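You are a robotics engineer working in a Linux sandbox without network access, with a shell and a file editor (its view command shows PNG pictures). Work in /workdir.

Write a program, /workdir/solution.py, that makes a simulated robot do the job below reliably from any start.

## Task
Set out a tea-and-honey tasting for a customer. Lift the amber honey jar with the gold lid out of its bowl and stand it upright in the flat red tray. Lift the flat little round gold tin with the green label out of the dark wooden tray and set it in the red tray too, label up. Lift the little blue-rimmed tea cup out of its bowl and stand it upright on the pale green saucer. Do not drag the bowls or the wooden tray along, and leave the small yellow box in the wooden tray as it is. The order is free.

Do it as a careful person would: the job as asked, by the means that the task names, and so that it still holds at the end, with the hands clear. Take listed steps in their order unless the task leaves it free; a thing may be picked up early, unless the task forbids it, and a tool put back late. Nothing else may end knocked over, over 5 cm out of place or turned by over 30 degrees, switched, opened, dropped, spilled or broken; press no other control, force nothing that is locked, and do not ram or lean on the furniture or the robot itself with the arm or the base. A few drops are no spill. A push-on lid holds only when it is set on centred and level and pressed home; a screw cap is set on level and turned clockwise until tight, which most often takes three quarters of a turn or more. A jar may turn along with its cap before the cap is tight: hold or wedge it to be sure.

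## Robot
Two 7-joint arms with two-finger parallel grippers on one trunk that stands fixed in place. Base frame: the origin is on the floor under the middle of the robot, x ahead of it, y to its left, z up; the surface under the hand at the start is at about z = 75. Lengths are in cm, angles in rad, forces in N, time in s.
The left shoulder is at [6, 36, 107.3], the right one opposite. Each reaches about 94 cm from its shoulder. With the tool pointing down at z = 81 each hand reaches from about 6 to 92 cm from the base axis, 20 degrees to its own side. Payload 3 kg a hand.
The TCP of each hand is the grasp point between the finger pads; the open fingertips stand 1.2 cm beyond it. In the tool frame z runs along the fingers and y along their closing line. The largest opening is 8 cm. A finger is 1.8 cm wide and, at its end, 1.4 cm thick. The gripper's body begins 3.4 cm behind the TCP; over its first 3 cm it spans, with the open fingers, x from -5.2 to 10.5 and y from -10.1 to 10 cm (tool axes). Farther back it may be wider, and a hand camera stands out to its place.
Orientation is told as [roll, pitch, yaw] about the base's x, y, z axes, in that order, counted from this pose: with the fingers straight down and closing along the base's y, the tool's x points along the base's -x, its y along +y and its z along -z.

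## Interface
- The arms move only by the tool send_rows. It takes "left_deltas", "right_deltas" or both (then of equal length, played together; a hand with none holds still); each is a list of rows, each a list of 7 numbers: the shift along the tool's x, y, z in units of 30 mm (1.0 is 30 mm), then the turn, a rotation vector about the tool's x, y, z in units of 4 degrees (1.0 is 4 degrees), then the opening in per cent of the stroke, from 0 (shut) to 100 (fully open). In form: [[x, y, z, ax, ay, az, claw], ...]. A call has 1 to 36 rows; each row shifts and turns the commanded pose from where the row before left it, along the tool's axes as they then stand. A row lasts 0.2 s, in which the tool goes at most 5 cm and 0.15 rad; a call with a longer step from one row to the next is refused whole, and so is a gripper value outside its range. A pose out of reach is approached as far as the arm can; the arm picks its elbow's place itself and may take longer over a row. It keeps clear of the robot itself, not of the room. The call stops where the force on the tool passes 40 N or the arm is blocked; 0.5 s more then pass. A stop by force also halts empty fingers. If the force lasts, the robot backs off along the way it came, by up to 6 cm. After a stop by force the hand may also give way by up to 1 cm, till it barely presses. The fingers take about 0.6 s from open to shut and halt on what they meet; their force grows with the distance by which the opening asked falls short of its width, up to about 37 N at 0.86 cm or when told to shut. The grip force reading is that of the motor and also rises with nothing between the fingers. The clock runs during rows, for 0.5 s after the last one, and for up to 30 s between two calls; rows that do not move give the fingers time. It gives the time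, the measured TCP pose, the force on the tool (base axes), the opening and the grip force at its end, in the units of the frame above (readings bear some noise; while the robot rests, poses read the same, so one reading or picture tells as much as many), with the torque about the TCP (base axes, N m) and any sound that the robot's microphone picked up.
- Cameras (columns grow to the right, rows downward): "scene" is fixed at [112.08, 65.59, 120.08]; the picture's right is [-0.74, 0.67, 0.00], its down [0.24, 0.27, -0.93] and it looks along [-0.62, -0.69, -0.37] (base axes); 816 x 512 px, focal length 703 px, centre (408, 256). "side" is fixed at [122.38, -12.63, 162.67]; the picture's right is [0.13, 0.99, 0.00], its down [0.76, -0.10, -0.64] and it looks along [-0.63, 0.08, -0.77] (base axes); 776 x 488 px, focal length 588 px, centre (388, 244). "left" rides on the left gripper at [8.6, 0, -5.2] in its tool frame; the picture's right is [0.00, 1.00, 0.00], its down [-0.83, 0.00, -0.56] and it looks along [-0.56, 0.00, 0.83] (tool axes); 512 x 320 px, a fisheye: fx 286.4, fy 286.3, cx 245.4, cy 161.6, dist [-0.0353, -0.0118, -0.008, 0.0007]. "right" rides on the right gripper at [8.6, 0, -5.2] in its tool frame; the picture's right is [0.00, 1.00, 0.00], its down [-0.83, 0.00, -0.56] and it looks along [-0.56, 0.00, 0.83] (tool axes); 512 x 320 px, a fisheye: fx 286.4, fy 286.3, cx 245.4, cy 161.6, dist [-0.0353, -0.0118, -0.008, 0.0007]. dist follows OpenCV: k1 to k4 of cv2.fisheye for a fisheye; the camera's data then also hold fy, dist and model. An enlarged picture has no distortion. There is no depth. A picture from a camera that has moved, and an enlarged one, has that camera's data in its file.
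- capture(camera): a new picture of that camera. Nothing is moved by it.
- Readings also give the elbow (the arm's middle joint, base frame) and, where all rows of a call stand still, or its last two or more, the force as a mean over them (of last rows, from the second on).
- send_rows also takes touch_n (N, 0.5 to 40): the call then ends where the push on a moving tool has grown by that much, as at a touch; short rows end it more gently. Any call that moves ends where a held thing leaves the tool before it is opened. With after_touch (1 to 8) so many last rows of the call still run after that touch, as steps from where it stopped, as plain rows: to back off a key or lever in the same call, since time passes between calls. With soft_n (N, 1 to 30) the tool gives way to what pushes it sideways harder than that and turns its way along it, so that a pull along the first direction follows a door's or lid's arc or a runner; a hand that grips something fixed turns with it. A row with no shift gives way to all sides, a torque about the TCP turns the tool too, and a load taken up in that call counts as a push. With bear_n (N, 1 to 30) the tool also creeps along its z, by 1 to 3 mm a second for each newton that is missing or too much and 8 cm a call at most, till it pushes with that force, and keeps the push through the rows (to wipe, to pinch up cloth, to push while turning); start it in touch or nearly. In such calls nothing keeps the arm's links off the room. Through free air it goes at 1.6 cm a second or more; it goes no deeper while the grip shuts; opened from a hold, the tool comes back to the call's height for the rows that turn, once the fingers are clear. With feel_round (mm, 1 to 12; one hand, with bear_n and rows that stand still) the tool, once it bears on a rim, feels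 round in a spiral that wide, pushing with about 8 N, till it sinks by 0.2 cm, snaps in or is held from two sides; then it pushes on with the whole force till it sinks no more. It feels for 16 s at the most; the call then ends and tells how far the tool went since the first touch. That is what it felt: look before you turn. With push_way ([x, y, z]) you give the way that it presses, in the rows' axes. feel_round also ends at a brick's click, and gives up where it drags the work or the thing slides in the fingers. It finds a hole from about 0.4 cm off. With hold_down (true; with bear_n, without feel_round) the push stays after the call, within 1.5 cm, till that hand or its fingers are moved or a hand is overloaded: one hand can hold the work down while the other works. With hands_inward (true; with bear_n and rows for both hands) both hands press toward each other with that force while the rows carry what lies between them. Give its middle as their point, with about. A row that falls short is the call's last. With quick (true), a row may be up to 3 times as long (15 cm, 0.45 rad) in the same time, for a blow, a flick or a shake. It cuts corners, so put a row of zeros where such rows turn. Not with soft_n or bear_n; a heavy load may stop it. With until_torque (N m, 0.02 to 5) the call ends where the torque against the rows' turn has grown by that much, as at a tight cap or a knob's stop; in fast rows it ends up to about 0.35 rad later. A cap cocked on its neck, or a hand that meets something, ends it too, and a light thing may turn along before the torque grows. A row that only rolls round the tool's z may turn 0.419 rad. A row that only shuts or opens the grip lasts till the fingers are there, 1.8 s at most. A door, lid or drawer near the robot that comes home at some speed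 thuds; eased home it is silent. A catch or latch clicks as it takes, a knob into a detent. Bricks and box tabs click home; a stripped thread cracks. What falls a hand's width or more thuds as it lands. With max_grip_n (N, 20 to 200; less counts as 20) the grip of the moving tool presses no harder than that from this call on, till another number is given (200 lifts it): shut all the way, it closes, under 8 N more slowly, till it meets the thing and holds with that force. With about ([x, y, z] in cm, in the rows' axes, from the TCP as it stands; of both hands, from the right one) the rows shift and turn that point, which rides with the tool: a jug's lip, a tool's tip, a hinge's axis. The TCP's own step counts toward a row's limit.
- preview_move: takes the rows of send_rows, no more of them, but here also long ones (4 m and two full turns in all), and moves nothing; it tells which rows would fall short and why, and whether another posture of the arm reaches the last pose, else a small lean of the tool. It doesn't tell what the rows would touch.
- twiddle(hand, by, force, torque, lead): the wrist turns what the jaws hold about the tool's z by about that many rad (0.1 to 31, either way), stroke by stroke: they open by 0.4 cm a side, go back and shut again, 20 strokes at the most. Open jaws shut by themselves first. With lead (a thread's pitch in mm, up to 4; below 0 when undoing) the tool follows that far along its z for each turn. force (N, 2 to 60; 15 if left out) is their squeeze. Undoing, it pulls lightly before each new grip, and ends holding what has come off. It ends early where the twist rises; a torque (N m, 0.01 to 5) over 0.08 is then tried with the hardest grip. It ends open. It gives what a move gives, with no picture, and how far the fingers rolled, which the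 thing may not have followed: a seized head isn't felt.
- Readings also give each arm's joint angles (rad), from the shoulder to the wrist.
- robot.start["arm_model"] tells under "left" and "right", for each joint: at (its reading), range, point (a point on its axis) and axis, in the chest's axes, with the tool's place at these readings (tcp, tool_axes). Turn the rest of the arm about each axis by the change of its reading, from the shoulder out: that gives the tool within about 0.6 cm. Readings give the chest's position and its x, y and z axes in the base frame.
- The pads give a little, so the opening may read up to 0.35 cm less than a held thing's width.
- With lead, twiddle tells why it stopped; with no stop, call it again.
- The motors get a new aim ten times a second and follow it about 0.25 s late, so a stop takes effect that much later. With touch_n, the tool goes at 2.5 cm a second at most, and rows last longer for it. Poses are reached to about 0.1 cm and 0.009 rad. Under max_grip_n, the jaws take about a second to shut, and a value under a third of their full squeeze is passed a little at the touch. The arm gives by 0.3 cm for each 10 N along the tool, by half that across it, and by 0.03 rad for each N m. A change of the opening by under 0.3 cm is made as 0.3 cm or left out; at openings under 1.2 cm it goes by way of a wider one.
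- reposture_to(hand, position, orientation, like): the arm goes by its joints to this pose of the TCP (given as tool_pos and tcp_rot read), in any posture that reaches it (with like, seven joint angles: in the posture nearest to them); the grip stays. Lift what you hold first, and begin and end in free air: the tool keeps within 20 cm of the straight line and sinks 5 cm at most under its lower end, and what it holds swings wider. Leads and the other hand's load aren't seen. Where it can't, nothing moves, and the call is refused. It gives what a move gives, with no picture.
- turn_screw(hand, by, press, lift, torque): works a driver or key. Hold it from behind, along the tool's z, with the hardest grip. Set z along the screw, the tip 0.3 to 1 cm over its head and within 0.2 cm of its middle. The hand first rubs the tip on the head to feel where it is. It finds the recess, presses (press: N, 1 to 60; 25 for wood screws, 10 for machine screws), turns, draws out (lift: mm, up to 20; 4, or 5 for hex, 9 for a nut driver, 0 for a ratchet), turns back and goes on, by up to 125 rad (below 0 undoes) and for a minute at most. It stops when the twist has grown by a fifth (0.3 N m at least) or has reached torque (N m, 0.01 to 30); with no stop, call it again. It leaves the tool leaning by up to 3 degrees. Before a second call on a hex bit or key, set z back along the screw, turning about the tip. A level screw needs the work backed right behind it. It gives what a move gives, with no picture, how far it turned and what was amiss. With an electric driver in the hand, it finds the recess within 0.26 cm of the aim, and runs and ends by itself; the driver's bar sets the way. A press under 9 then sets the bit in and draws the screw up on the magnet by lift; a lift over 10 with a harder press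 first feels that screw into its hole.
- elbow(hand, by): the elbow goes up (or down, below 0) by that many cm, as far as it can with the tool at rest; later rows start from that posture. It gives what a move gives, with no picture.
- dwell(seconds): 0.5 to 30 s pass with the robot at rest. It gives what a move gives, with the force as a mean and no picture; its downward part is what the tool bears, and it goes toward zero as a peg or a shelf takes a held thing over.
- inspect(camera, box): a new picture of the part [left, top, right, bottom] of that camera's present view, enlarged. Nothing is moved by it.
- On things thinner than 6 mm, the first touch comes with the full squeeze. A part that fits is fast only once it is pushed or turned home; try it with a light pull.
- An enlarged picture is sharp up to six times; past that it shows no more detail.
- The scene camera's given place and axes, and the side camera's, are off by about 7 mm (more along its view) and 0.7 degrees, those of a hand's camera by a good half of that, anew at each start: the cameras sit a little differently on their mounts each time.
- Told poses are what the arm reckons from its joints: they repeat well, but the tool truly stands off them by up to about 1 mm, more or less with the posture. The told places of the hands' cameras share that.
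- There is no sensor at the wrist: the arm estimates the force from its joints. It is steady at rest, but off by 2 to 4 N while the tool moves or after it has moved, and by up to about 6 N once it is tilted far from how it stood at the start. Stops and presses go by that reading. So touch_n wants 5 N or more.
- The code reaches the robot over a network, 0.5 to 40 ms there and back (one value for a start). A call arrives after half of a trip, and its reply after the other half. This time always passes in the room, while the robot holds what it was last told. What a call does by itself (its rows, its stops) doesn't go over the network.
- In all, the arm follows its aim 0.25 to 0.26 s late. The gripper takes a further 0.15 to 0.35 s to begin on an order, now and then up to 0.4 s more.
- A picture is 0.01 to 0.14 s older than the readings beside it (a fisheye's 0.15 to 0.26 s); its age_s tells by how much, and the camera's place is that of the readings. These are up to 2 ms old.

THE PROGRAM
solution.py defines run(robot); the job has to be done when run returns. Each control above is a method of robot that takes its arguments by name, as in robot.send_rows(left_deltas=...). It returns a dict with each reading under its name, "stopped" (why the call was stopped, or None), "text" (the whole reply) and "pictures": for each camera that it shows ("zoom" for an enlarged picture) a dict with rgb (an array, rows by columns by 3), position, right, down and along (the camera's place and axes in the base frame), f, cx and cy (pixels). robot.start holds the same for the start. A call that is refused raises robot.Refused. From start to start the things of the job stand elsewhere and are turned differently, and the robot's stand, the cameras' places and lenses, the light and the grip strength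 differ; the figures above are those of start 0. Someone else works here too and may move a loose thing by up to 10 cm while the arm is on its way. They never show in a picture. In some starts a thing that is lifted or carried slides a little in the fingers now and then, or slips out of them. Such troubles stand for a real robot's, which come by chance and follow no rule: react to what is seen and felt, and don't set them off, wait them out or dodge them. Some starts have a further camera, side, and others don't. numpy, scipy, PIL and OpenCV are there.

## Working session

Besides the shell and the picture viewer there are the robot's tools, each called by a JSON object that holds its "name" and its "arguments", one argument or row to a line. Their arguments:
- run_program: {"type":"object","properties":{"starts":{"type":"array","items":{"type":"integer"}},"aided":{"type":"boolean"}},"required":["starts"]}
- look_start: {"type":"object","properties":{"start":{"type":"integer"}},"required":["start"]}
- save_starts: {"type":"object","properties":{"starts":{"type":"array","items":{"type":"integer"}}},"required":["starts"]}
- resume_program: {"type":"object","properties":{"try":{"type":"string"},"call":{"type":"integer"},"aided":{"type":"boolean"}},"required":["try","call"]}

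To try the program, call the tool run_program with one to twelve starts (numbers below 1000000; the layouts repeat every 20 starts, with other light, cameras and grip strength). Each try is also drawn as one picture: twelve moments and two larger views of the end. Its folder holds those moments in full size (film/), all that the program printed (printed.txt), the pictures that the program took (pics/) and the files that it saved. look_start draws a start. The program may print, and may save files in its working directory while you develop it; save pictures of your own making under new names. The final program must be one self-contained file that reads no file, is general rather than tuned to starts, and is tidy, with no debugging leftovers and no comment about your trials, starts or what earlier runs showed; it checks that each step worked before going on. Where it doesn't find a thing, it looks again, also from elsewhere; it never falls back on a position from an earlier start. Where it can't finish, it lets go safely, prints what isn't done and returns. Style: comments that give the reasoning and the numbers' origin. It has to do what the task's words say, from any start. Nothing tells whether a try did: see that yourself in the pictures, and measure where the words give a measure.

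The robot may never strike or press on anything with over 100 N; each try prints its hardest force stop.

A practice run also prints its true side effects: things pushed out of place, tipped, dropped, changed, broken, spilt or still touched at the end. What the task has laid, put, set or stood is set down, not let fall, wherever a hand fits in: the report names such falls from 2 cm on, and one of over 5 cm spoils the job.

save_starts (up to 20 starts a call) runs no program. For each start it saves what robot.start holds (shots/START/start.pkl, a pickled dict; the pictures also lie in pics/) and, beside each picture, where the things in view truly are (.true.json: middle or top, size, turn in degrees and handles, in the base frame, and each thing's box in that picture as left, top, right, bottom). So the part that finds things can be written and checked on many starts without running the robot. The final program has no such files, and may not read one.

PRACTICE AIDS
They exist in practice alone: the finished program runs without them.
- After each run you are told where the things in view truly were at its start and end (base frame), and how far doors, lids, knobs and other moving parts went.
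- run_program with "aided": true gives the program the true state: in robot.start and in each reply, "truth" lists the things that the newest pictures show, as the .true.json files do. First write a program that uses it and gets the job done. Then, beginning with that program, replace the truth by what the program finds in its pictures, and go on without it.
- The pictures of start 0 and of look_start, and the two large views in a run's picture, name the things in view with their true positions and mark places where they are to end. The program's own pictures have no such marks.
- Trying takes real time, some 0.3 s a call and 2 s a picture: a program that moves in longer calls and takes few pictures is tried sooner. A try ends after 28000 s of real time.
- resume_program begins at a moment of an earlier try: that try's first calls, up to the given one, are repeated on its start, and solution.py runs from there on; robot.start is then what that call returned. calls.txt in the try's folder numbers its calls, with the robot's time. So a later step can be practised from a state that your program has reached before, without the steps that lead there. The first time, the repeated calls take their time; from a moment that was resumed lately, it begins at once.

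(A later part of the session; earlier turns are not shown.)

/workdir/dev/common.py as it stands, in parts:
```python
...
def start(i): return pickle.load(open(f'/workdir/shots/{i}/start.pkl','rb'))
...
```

View /workdir/dev/m_scene.png

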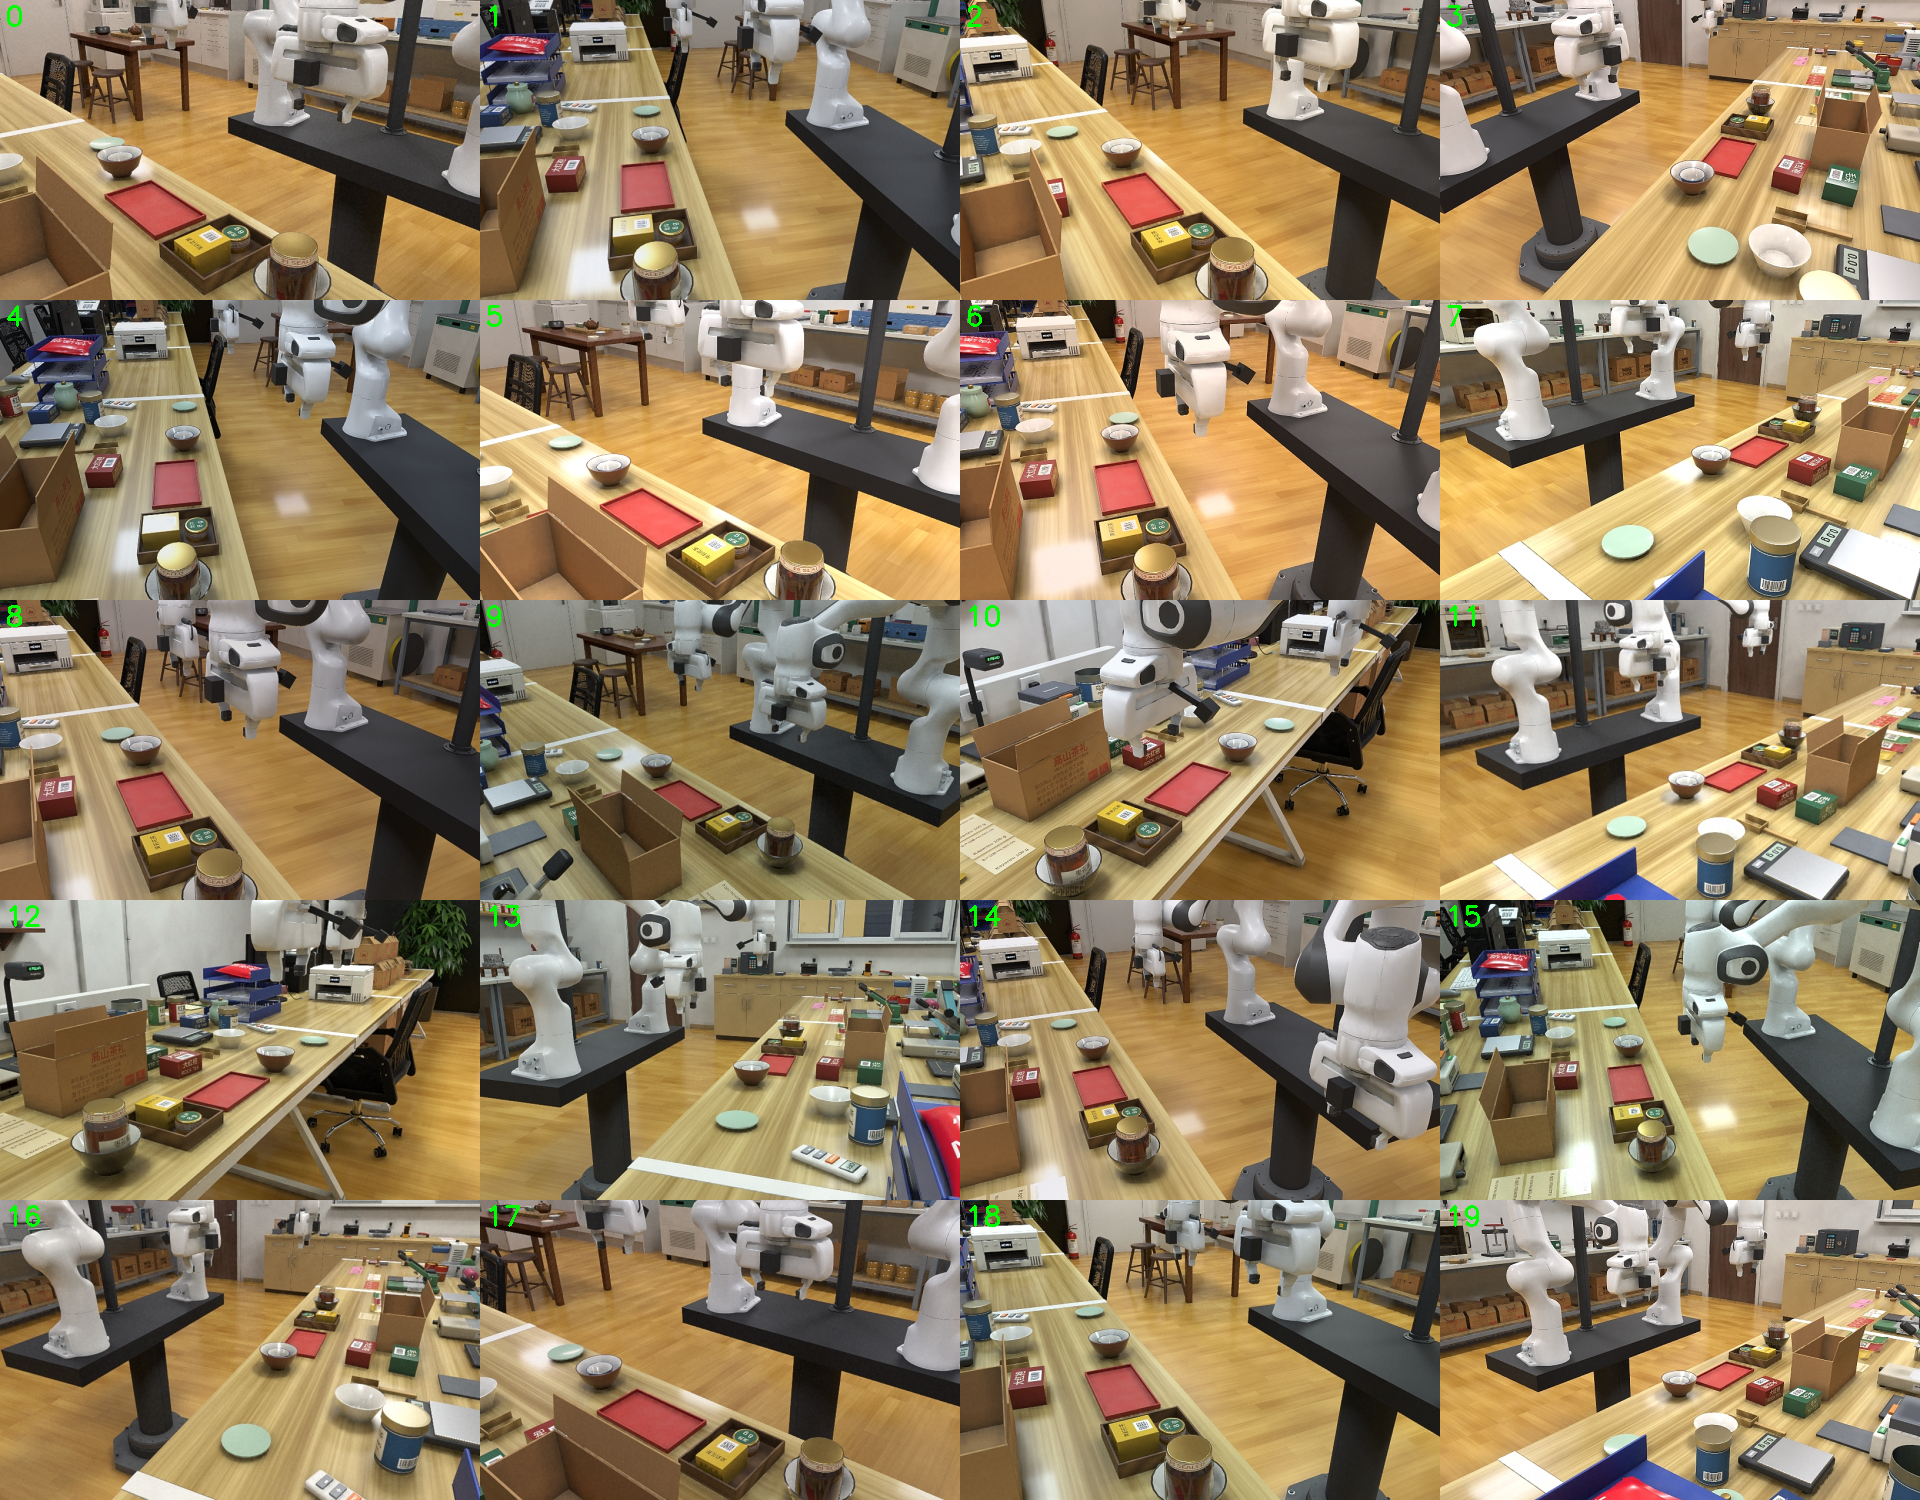

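View /workdir/dev/m_side.png

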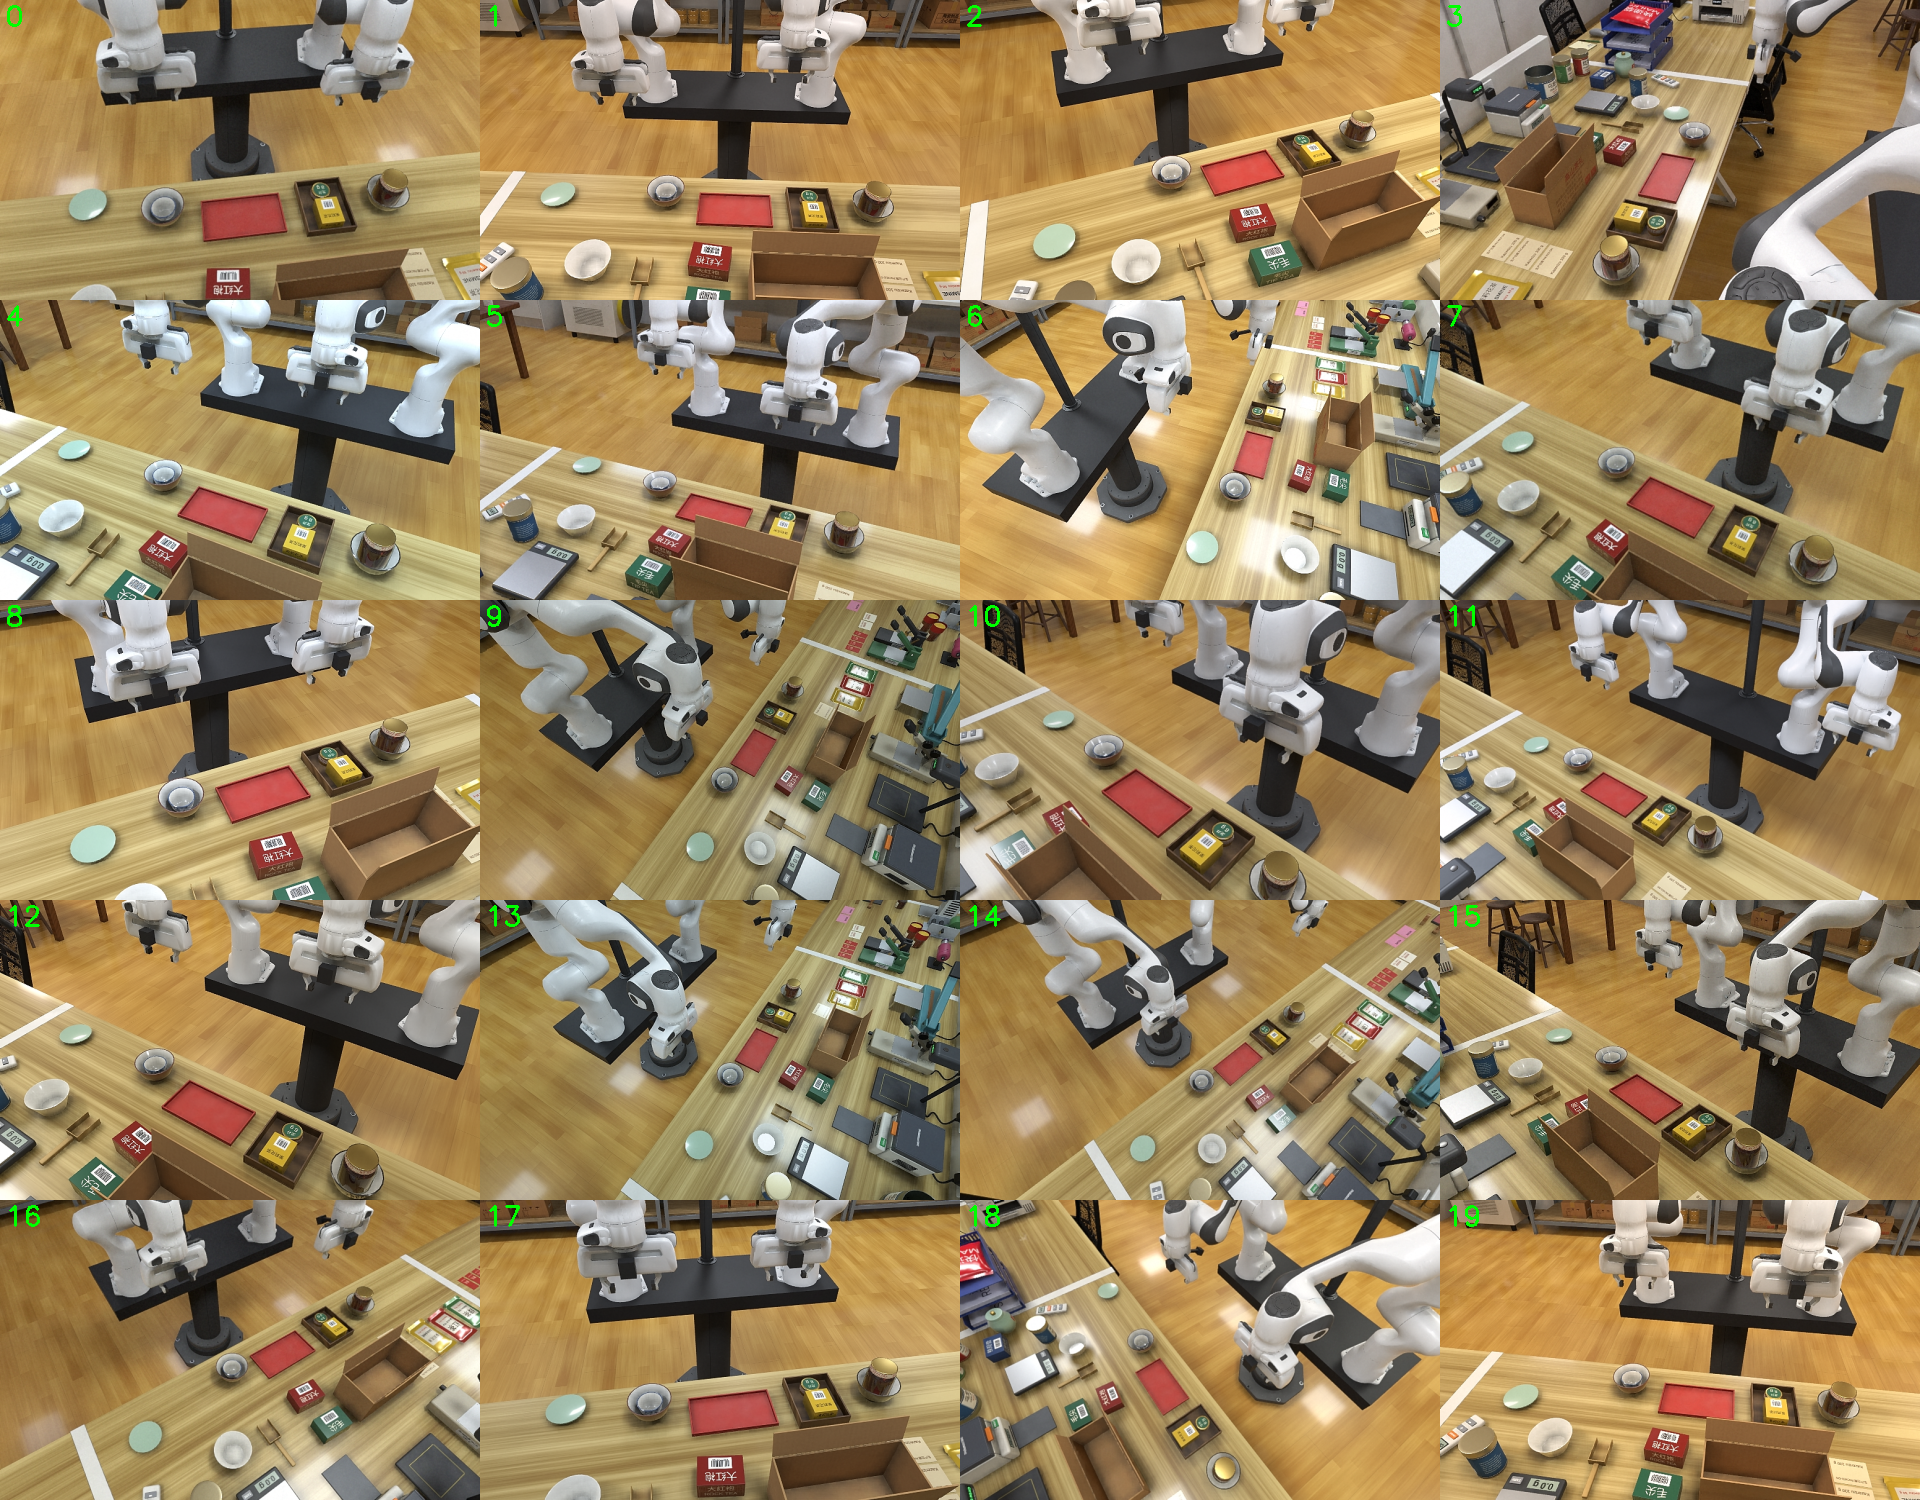

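View /workdir/dev/m_left.png

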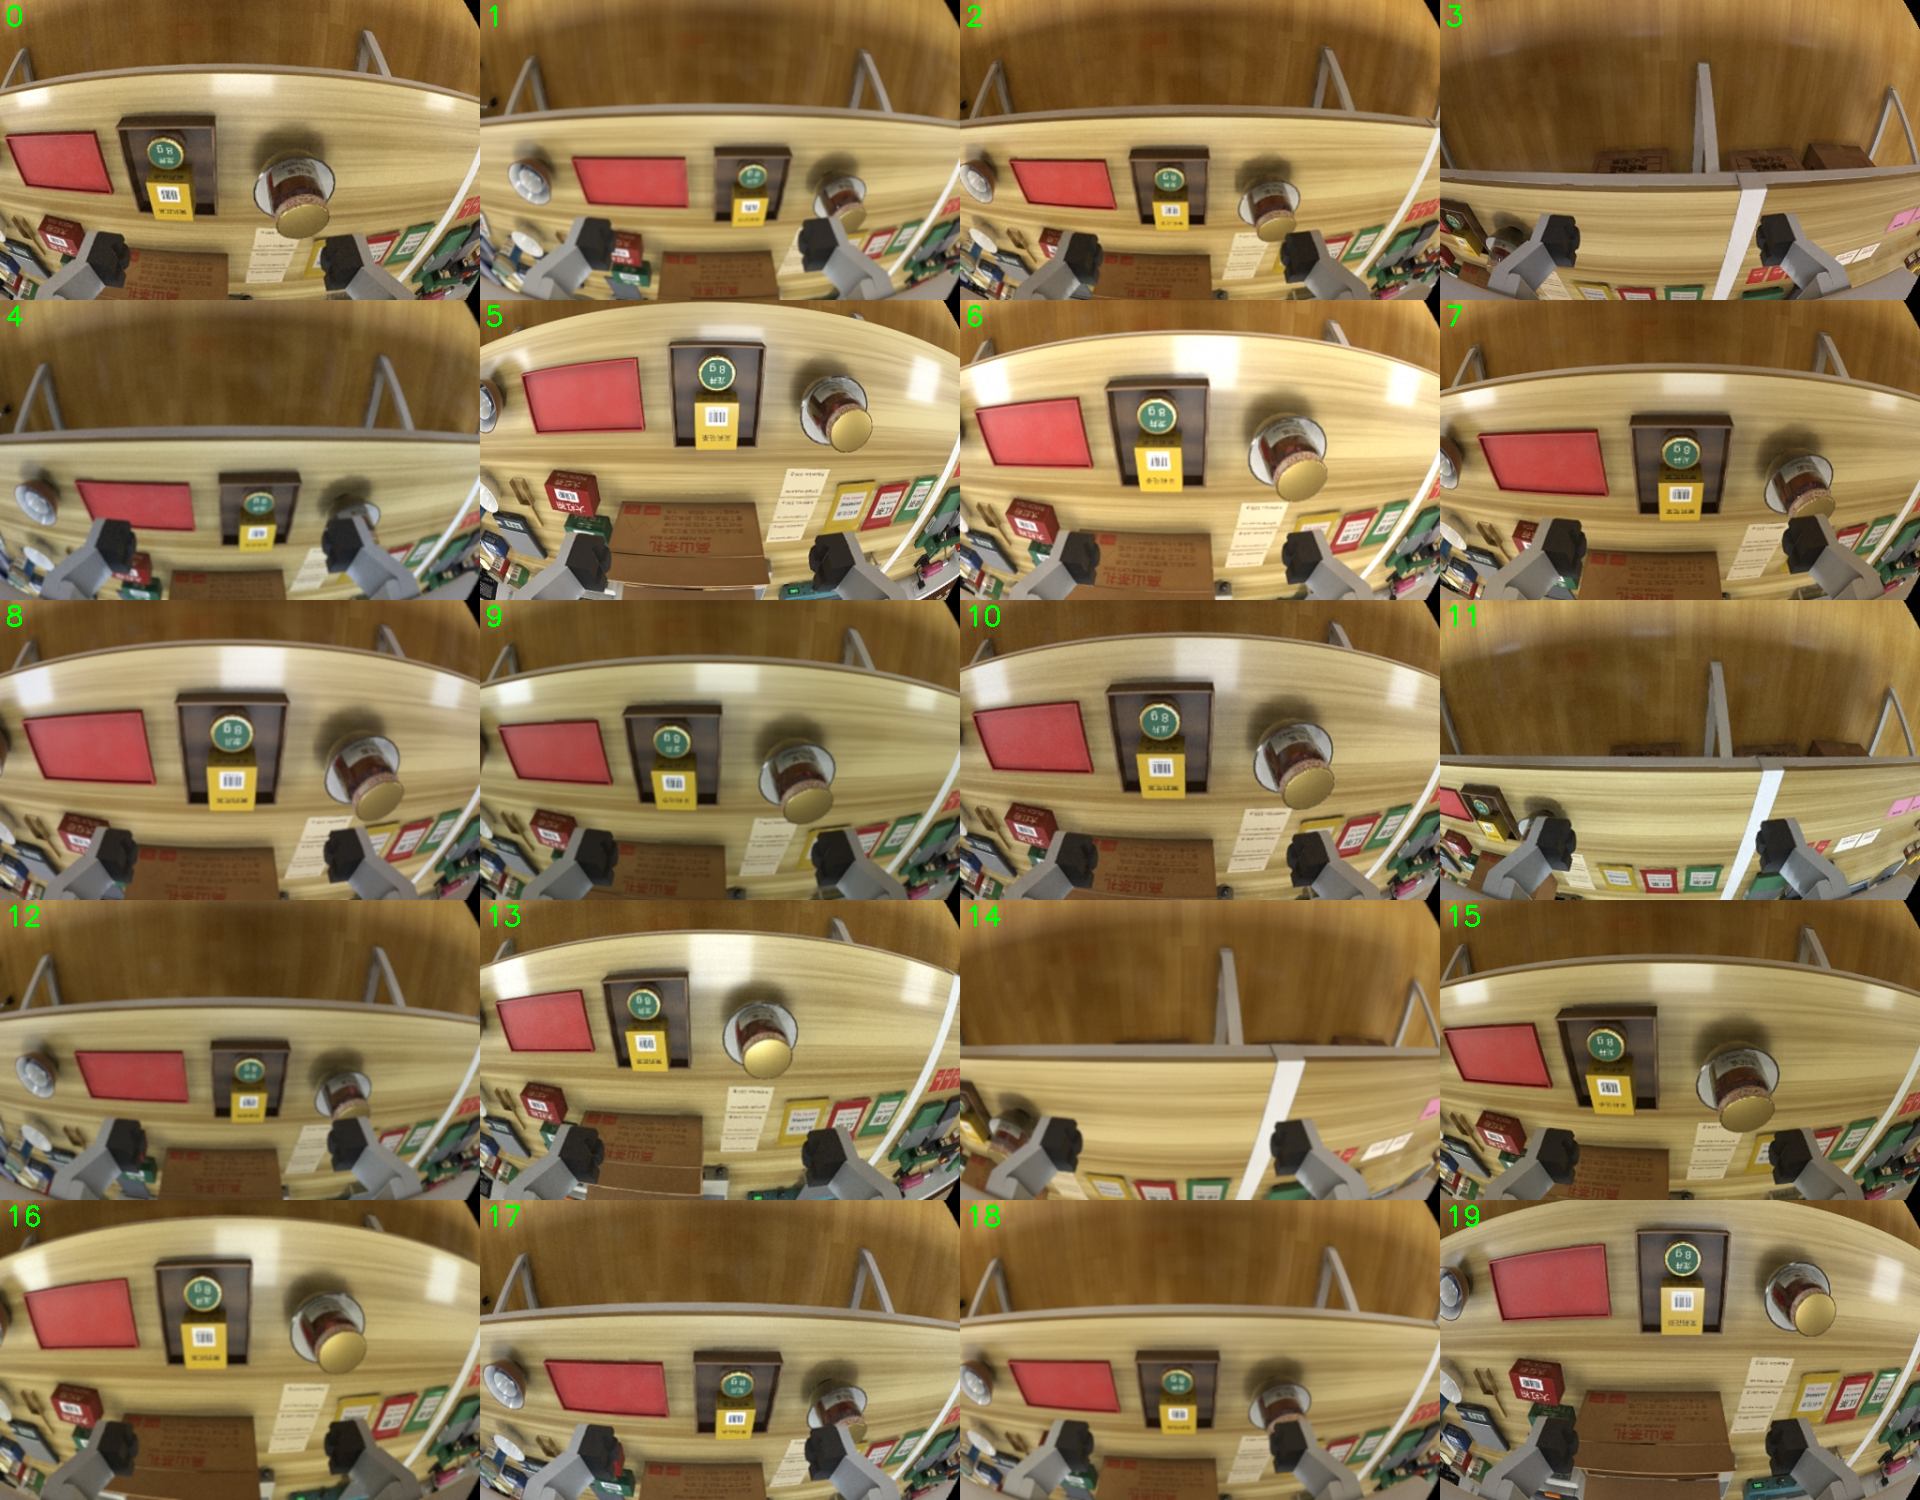

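View /workdir/dev/m_right.png

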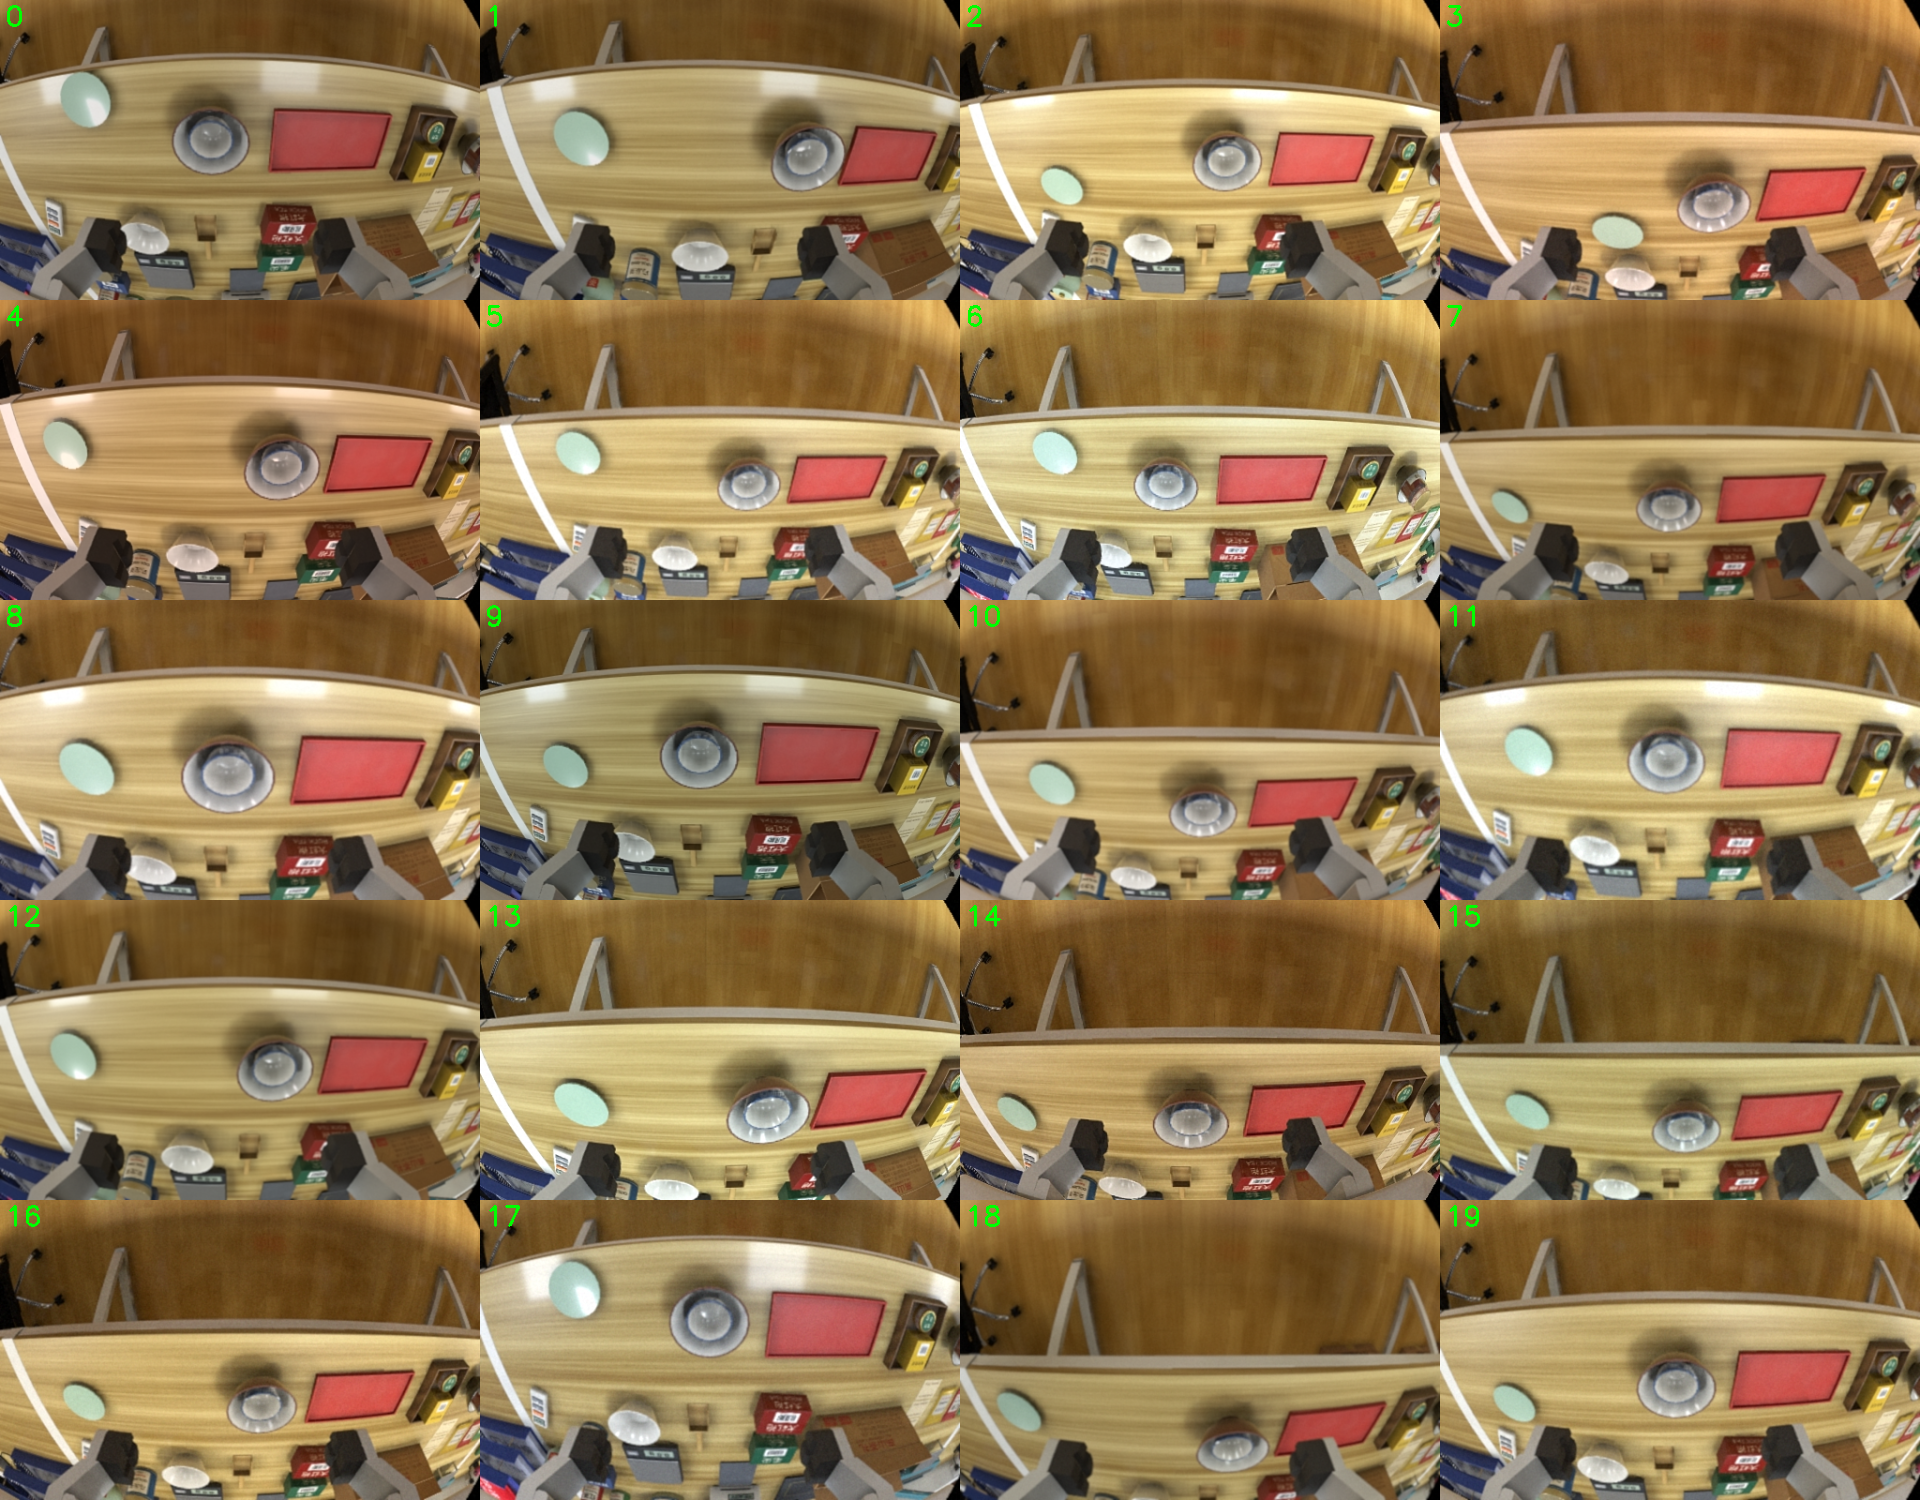

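```bash
cd /workdir; cat > dev/lib0.py <<'E'
import numpy as np, pickle, cv2
from scipy.spatial.transform import Rotation as Rot
DOWN=np.diag([-1.,1.,-1.])
def ori(roll=0,pitch=0,yaw=0): return Rot.from_euler('xyz',[roll,pitch,yaw]).as_matrix()@DOWN
class B:
    def __init__(s,robot):
        s.r=robot; s.last=robot.start; s.n=0; s.claw={h:min(100,robot.start[h+'_width']/8*100) for h in('left','right')}; s.log=[]
    def pose(s,h): return np.array(s.last[h+'_tool_pos']), ori(*s.last[h+'_tcp_rot'])
    def rows(s,h,way,step=4.0,turn=0.13,claw=None):
        p,R=s.pose(h); rows=[]
        if claw is not None: s.claw[h]=claw/8*100
        for q,Q in way:
            q=np.array(q,float); Q=R if Q is None else Q
            rv=Rot.from_matrix(R.T@Q).as_rotvec()
            n=max(1,int(np.ceil(max(np.linalg.norm(q-p)/step,np.linalg.norm(rv)/turn))))
            d=(q-p)/n; dR=Rot.from_rotvec(rv/n).as_matrix()
            for i in range(n):
                rows.append([*map(float,R.T@d/3),*map(float,np.degrees(rv/n)/4),float(s.claw[h])]); R=R@dR
            p=q
        return rows
    def show(s,h,tag=''):
        l=s.last
        print(tag,h,'t',l['time_s'],'pos',l[h+'_tool_pos'],'rot',l[h+'_tcp_rot'],'F',l[h+'_force'],'w',l[h+'_width'],'g',l[h+'_grasp_force'],'stop',l['stopped'], 'pics',list(l.get('pictures',{})))
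    def go(s,h,q,Q=None,step=4.0,claw=None,still=0,**kw):
        rows=s.rows(h,[(q,Q)],step,claw=claw)
        rows+= [[0]*6+[s.claw[h]]]*still
        for i in range(0,len(rows),36):
            s.last=s.r.send_rows(**{h+'_deltas':rows[i:i+36]},**kw)
            if s.last['stopped']: break
        s.show(h,'go %s'%np.round(q,2))
        return s.last
    def grip(s,h,w,n=1,**kw):
        s.claw[h]=w/8*100
        s.last=s.r.send_rows(**{h+'_deltas':[[0]*6+[s.claw[h]]]*n},**kw); s.show(h,'grip %s'%w)
    def keep(s,tag,r,key):
        d=dict(r['pictures'][key]); d['tag']=tag; d['read']={k:v for k,v in s.last.items() if k not in('pictures','arm_model')}; d['truth']=r.get('truth'); d['reply']={k:v for k,v in r.items() if k not in('pictures','arm_model')}
        pickle.dump(d,open(f'p_{tag}.pkl','wb')); cv2.imwrite(f'p_{tag}.png',d['rgb'][:,:,::-1]); return d
    def cap(s,cam,tag): return s.keep(tag,s.r.capture(camera=cam),cam)
    def cam(s,cam):
        c=dict(s.r.start['pictures'][cam]) if cam in s.r.start['pictures'] else dict(s.cams[cam])
        if cam in('left','right'):
            p,R=s.pose(cam)
            c.update(position=p+R@[8.65,0,-5.2],right=R@[0,1,0],down=R@[-.827,0,-.562],along=R@[-.562,0,.827])
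        return c
    def zoom(s,cam,P,rad,tag):
        c=s.cam(cam); u=proj(c,np.array(P,float)); r=c['f']*rad/np.linalg.norm(np.array(P)-c['position'])
        H,W=c['rgb'].shape[:2]
        box=[max(0,int(u[0]-r)),max(0,int(u[1]-r)),min(W,int(u[0]+r)),min(H,int(u[1]+r))]
        try: r=s.r.inspect(camera=cam,box=box)
        except s.r.Refused as e: print('refused',tag,box,e); return
        d=s.keep(tag,r,'zoom'); print(tag,box,d['rgb'].shape,d['f'],d['cx'],d['cy']); return d
def proj(c,P):
    v=(np.asarray(P,float)-c['position'])@np.array([c['right'],c['down'],c['along']]).T
    if c.get('model')=='fisheye':
        r=np.hypot(v[...,0],v[...,1])+1e-9; t=np.arctan2(r,v[...,2]); k=c['dist']
        td=t*(1+k[0]*t**2+k[1]*t**4+k[2]*t**6+k[3]*t**8)
        return np.stack([c['cx']+c['f']*td*v[...,0]/r,c['cy']+c['fy']*td*v[...,1]/r],-1)
    return np.stack([c['cx']+c['f']*v[...,0]/v[...,2],c['cy']+c['f']*v[...,1]/v[...,2]],-1)
def T(r,name):
    return [t for t in r['truth'] if t['name']==name]
E
cat > dev/e1.py <<'E'
def run(robot):
    b=B(robot)
    print(type(robot.start.get('truth')), str(robot.start.get('truth'))[:300])
    cup=np.array([71,-25.7,78]); jar=np.array([74,34.3,81]); tin=np.array([70,17.3,77])
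    b.zoom('scene',b.pose('left')[0]+[0,0,2],7,'fing_scene')
    b.zoom('scene',cup,7,'cup_scene')
    b.zoom('side',jar,8,'jar_side')
    b.go('right',cup+[0,0,14],ori()); print(b.last['text'])
    b.cap('right','cup_r'); print(b.r.capture(camera='right')['text'])
    b.zoom('right',cup,7,'cup_rz')
    b.go('right',cup+[6,0,16],ori())
    b.zoom('right',cup,7,'cup_rz2')
    b.go('left',jar+[0,0,18],ori())
    b.cap('left','jar_l'); b.zoom('left',jar+[0,0,3],8,'jar_lz')
    b.go('left',tin+[0,0,18],ori())
    b.cap('left','tin_l'); b.zoom('left',tin,8,'tin_lz')
    # hand in front of the scene camera, level with it
    b.go('left',[70,30,106],ori())
    b.go('left',[78,32,108],ori(0,0,np.radians(45)))
    b.zoom('scene',b.pose('left')[0]+[0,0,2],7,'fing_a')
    Q=Rot.from_euler('z',45,degrees=True).as_matrix()@ori(0,np.radians(-14),0)
    b.go('left',[78,32,108],Q)
    b.zoom('scene',b.pose('left')[0]+[0,0,2],7,'fing_b')
    b.cap('scene','hand_b')
    b.grip('left',0)
    b.zoom('scene',b.pose('left')[0]+[0,0,2],5,'fing_c')
    b.cap('left','shut_l')
    b.zoom('left',b.pose('left')[0],2.5,'shut_lz')
    b.go('left',[78,32,108],Q@Rot.from_euler('z',90,degrees=True).as_matrix())
    b.zoom('scene',b.pose('left')[0]+[0,0,2],5,'fing_d')
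    b.cap('scene','hand_d')
E
cat dev/lib0.py dev/e1.py > solution.py
```

```text
(no output)
```

{"name": "run_program", "arguments": {
  "starts": [0],
  "aided": true
}}

```text
start 0: the program ran to its end; ended at 15 s after 28 calls; force stops 0; side effects: none; picture: runs/002_start0/film.png
truly, at the start (base frame, cm): honey jar middle [74.0, 34.3, 81.6], turned -90.0 degrees; void card tray bed top [74.0, -5.0, 75.4], turned -90.0 degrees; sample tea tin middle [70.0, 17.3, 76.9], turned -90.0 degrees; tea cup middle [71.0, -25.7, 77.8], turned -90.0 degrees; saucer middle [65.1, -46.7, 75.6], turned 57.0 degrees; tea sample box middle [77.3, 17.3, 77.6], turned -90.0 degrees; tea bowl middle [74.0, 34.3, 77.9], turned -90.0 degrees; tin tray middle [74.0, 17.3, 76.5], turned -90.0 degrees; tea bowl middle [71.0, -25.7, 77.9], turned -90.0 degrees; void card tray middle [74.0, -5.0, 75.6], turned -90.0 degrees; open gift box front flap middle [96.2, 12.0, 91.2], turned to 100.0 degrees (shut 0.0, open 170.0); tea box sleeve middle [92.0, 35.0, 75.1], turned -92.0 degrees
truly, at the end (base frame, cm): honey jar middle [74.0, 34.3, 81.6], turned -90.0 degrees; void card tray bed top [74.0, -5.0, 75.4], turned -90.0 degrees; sample tea tin middle [70.0, 17.3, 76.9], turned -90.0 degrees; tea cup middle [71.0, -25.7, 77.8], turned -90.0 degrees; saucer middle [65.1, -46.7, 75.6], turned 57.0 degrees; tea sample box middle [77.3, 17.3, 77.6], turned -90.0 degrees; tea bowl middle [71.0, -25.7, 77.9], turned -90.0 degrees; tea carton middle [93.0, -11.0, 77.5], turned -97.0 degrees; void card tray middle [74.0, -5.0, 75.6], turned -90.0 degrees; weighing bowl middle [95.0, -41.0, 77.6], turned -90.0 degrees; bamboo tea scoop middle [100.0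, -28.0, 76.0], turned -90.0 degrees; tea bowl middle [74.0, 34.3, 77.9], turned -90.0 degrees; open gift box front flap middle [96.2, 12.0, 91.2], turned to 100.0 degrees (shut 0.0, open 170.0); tea carton middle [105.0, -11.0, 77.5], turned -94.0 degrees; tin tray middle [74.0, 17.3, 76.5], turned -90.0 degrees; tea box sleeve middle [92.0, 35.0, 75.1], turned -92.0 degrees
truly, parts that move: open gift box front flap turns from 0 (shut) to 170 (open) degrees: 100 at the start, 100 to 100 on the way, 100 at the end; tea scale tare key slides from 0 (shut) to 2 (open) mm: -0 at the start, -0 to -0 on the way, -0 at the end
71.  -25.7  92. ] right t 1.8 pos [70.99, -25.64, 91.94] rot [-0.002, 0.002, 0.002] F [2.6, 1.0, -1.0] w 8.0 g 0.1 stop None pics []
time_s: 1.8
left_tool_pos: [59.12, 25.48, 101.35]
left_tcp_rot: [-0.002, 0.0, -0.002]
left_force: [0.7, -0.6, 0.5]
left_ft_torque: [0.08, -0.18, 0.0]
left_width: 8.0
left_grasp_force: 0.1
left_joint angles: [0.113, 0.045, 0.084, 2.169, -0.003, 0.927, 0.195]
left_elbow: [15.49, 34.2, 138.48]
right_tool_pos: [70.99, -25.64, 91.94]
right_tcp_rot: [-0.002, 0.002, 0.002]
right_force: [2.6, 1.0, -1.0]
right_ft_torque: [-0.01, 0.23, 0.15]
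right_width: 8.0
right_grasp_force: 0.1
right_joint angles: [0.117, 0.499, 0.047, 1.772, -0.031, 0.874, 0.176]
right_elbow: [28.18, -32.99, 131.1]
right joints allow a turn about the tool's z of: [2.443, -4.363]
chest position: [0.03, -0.01, 107.3]
chest axes: [[1.0, 0.0001, -0.0002], [-0.0001, 1.0, 0.0001], [0.0002, -0.0001, 1.0]]
taken
cup_rz [149, 17, 340, 208] (512, 512, 3) 658.4 258.4 393.5
go [ 77.  -25.7  94. ] right t 2.9 pos [76.99, -25.75, 94.04] rot [-0.002, 0.002, 0.0] F [1.0, -0.9, 1.4] w 8.0 g 0.2 stop None pics []
cup_rz2 [152, 0, 340, 121] (512, 512, 3) 648.9 254.1 522.4
go [74.  34.3 99. ] left t 4.4 pos [74.02, 34.31, 99.0] rot [-0.004, 0.002, -0.003] F [-0.1, -0.4, 1.4] w 8.0 g 0.1 stop None pics []
jar_lz [141, 2, 350, 210] (512, 512, 3) 578.3 255.5 399.1
go [70.  17.3 95. ] left t 6.1 pos [70.07, 17.3, 94.95] rot [0.002, -0.002, 0.002] F [-1.3, 0.4, -0.1] w 8.0 g 0.0 stop None pics []
tin_lz [152, 0, 337, 184] (512, 512, 3) 660.4 258.6 452.7
go [ 70  30 106] left t 7.7 pos [69.93, 29.99, 106.03] rot [0.002, -0.002, 0.0] F [0.2, -1.9, 0.0] w 8.0 g 0.0 stop None pics []
go [ 78  32 108] left t 9.6 pos [77.99, 32.0, 108.03] rot [0.003, 0.002, 0.791] F [-1.1, 0.0, -1.5] w 8.0 g 0.0 stop None pics []
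fing_a [349, 36, 550, 237] (512, 816, 3) 1791.6 302.3 560.4
go [ 78  32 108] left t 10.5 pos [78.06, 31.99, 107.98] rot [-0.004, -0.243, 0.783] F [-2.3, 0.4, -1.7] w 8.0 g 0.0 stop None pics []
fing_b [348, 36, 550, 238] (512, 816, 3) 1782.8 304.1 557.6
grip 0 left t 12.1 pos [78.07, 32.0, 107.94] rot [-0.004, -0.243, 0.783] F [-2.2, 0.1, -1.6] w 0.0 g 27.1 stop None pics []
fing_c [377, 66, 521, 210] (512, 816, 3) 2500.8 262.2 675.6
shut_lz [174, 213, 316, 320] (512, 512, 3) 884.6 257.5 -110.4
go [ 78  32 108] left t 15.3 pos [77.97, 32.01, 108.09] rot [0.248, 0.002, -0.791] F [-0.5, -0.8, -0.3] w 0.0 g 27.0 stop None pics []
fing_d [378, 64, 522, 207] (512, 816, 3) 2518.3 257.6 687.4
```

```bash
cd /workdir; ls runs/002_start0 runs/002_start0/pics; head -8 runs/002_start0/printed.txt; cat > dev/mos.py <<'E'
import sys,cv2,numpy as np
def mosaic(ims,cols,out,h=None):
    if h: ims=[cv2.resize(i,(int(i.shape[1]*h/i.shape[0]),h),interpolation=cv2.INTER_AREA if i.shape[0]>h else cv2.INTER_CUBIC) for i in ims]
    H=max(i.shape[0] for i in ims); W=max(i.shape[1] for i in ims)
    rows=(len(ims)+cols-1)//cols
    M=np.zeros((rows*H,cols*W,3),np.uint8)
    for k,i in enumerate(ims): M[k//cols*H:k//cols*H+i.shape[0],k%cols*W:k%cols*W+i.shape[1]]=i
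    cv2.imwrite(out,M)
if __name__=='__main__':
    ims=[]
    for f in sys.argv[4:]:
        i=cv2.imread(f); cv2.putText(i,f.split('/')[-1],(4,16),0,0.55,(0,255,0),2); ims.append(i)
    mosaic(ims,int(sys.argv[2]),sys.argv[1],int(sys.argv[3]))
E
cd runs/002_start0; python3 ../../dev/mos.py ../../dev/v1.png 2 0 p_fing_a.png p_fing_b.png p_fing_c.png p_fing_d.png p_hand_b.png p_hand_d.png;  python3 ../../dev/mos.py ../../dev/v2.png 3 0 p_cup_rz.png p_cup_rz2.png p_jar_lz.png p_tin_lz.png p_shut_lz.png p_cup_r.png; python3 ../../dev/mos.py ../../dev/v3.png 2 0 p_cup_scene.png p_jar_side.png
```

```text
runs/002_start0:
calls.txt
film
film.png
p_cup_r.pkl
p_cup_r.png
p_cup_rz.pkl
p_cup_rz.png
p_cup_rz2.pkl
p_cup_rz2.png
p_cup_scene.pkl
p_cup_scene.png
p_fing_a.pkl
p_fing_a.png
p_fing_b.pkl
p_fing_b.png
p_fing_c.pkl
p_fing_c.png
p_fing_d.pkl
p_fing_d.png
p_fing_scene.pkl
p_fing_scene.png
p_hand_b.pkl
p_hand_b.png
p_hand_d.pkl
p_hand_d.png
p_jar_l.pkl
p_jar_l.png
p_jar_lz.pkl
p_jar_lz.png
p_jar_side.pkl
p_jar_side.png
p_shut_l.pkl
p_shut_l.png
p_shut_lz.pkl
p_shut_lz.png
p_tin_l.pkl
p_tin_l.png
p_tin_lz.pkl
p_tin_lz.png
pics
printed.txt
solution.py

runs/002_start0/pics:
000_left.json
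000_left.png
000_right.json
000_right.png
000_scene.json
000_scene.png
000_side.json
000_side.png
001_zoom.json
001_zoom.png
002_zoom.json
002_zoom.png
003_zoom.json
003_zoom.png
005_right.json
005_right.png
006_right.json
006_right.png
007_zoom.json
007_zoom.png
009_zoom.json
009_zoom.png
011_left.json
011_left.png
012_zoom.json
012_zoom.png
015_left.json
015_left.png
016_zoom.json
016_zoom.png
019_zoom.json
019_zoom.png
021_zoom.json
021_zoom.png
022_scene.json
022_scene.png
024_zoom.json
024_zoom.png
025_left.json
025_left.png
026_zoom.json
026_zoom.png
028_zoom.json
028_zoom.png
029_scene.json
029_scene.png
<class 'list'> [{'name': 'honey jar', 'centre': [74.0, 34.3, 81.6], 'size': [7.2, 7.2, 9.5], 'yaw': -90.0, 'tilt': 0, 'foot_top_z': [76.9, 86.4]}, {'name': 'void card tray bed', 'top': [74.0, -5.0, 75.4], 'size': [20.8, 10.8], 'yaw': -90.0}, {'name': 'sample tea tin', 'centre': [70.0, 17.3, 76.9], 'size': [5.2, 5.
fing_scene [468, 96, 612, 239] (512, 816, 3) 2518.3 -64.6 572.9
cup_scene [156, 239, 247, 329] (512, 816, 3) 4001.3 1582.8 96.7
jar_side [586, 263, 675, 352] (488, 776, 3) 3221.6 -941.7 -104.2
go [ 71.  -25.7  92. ] right t 1.8 pos [70.99, -25.64, 91.94] rot [-0.002, 0.002, 0.002] F [2.6, 1.0, -1.0] w 8.0 g 0.1 stop None pics []
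time_s: 1.8
left_tool_pos: [59.12, 25.48, 101.35]
left_tcp_rot: [-0.002, 0.0, -0.002]
```

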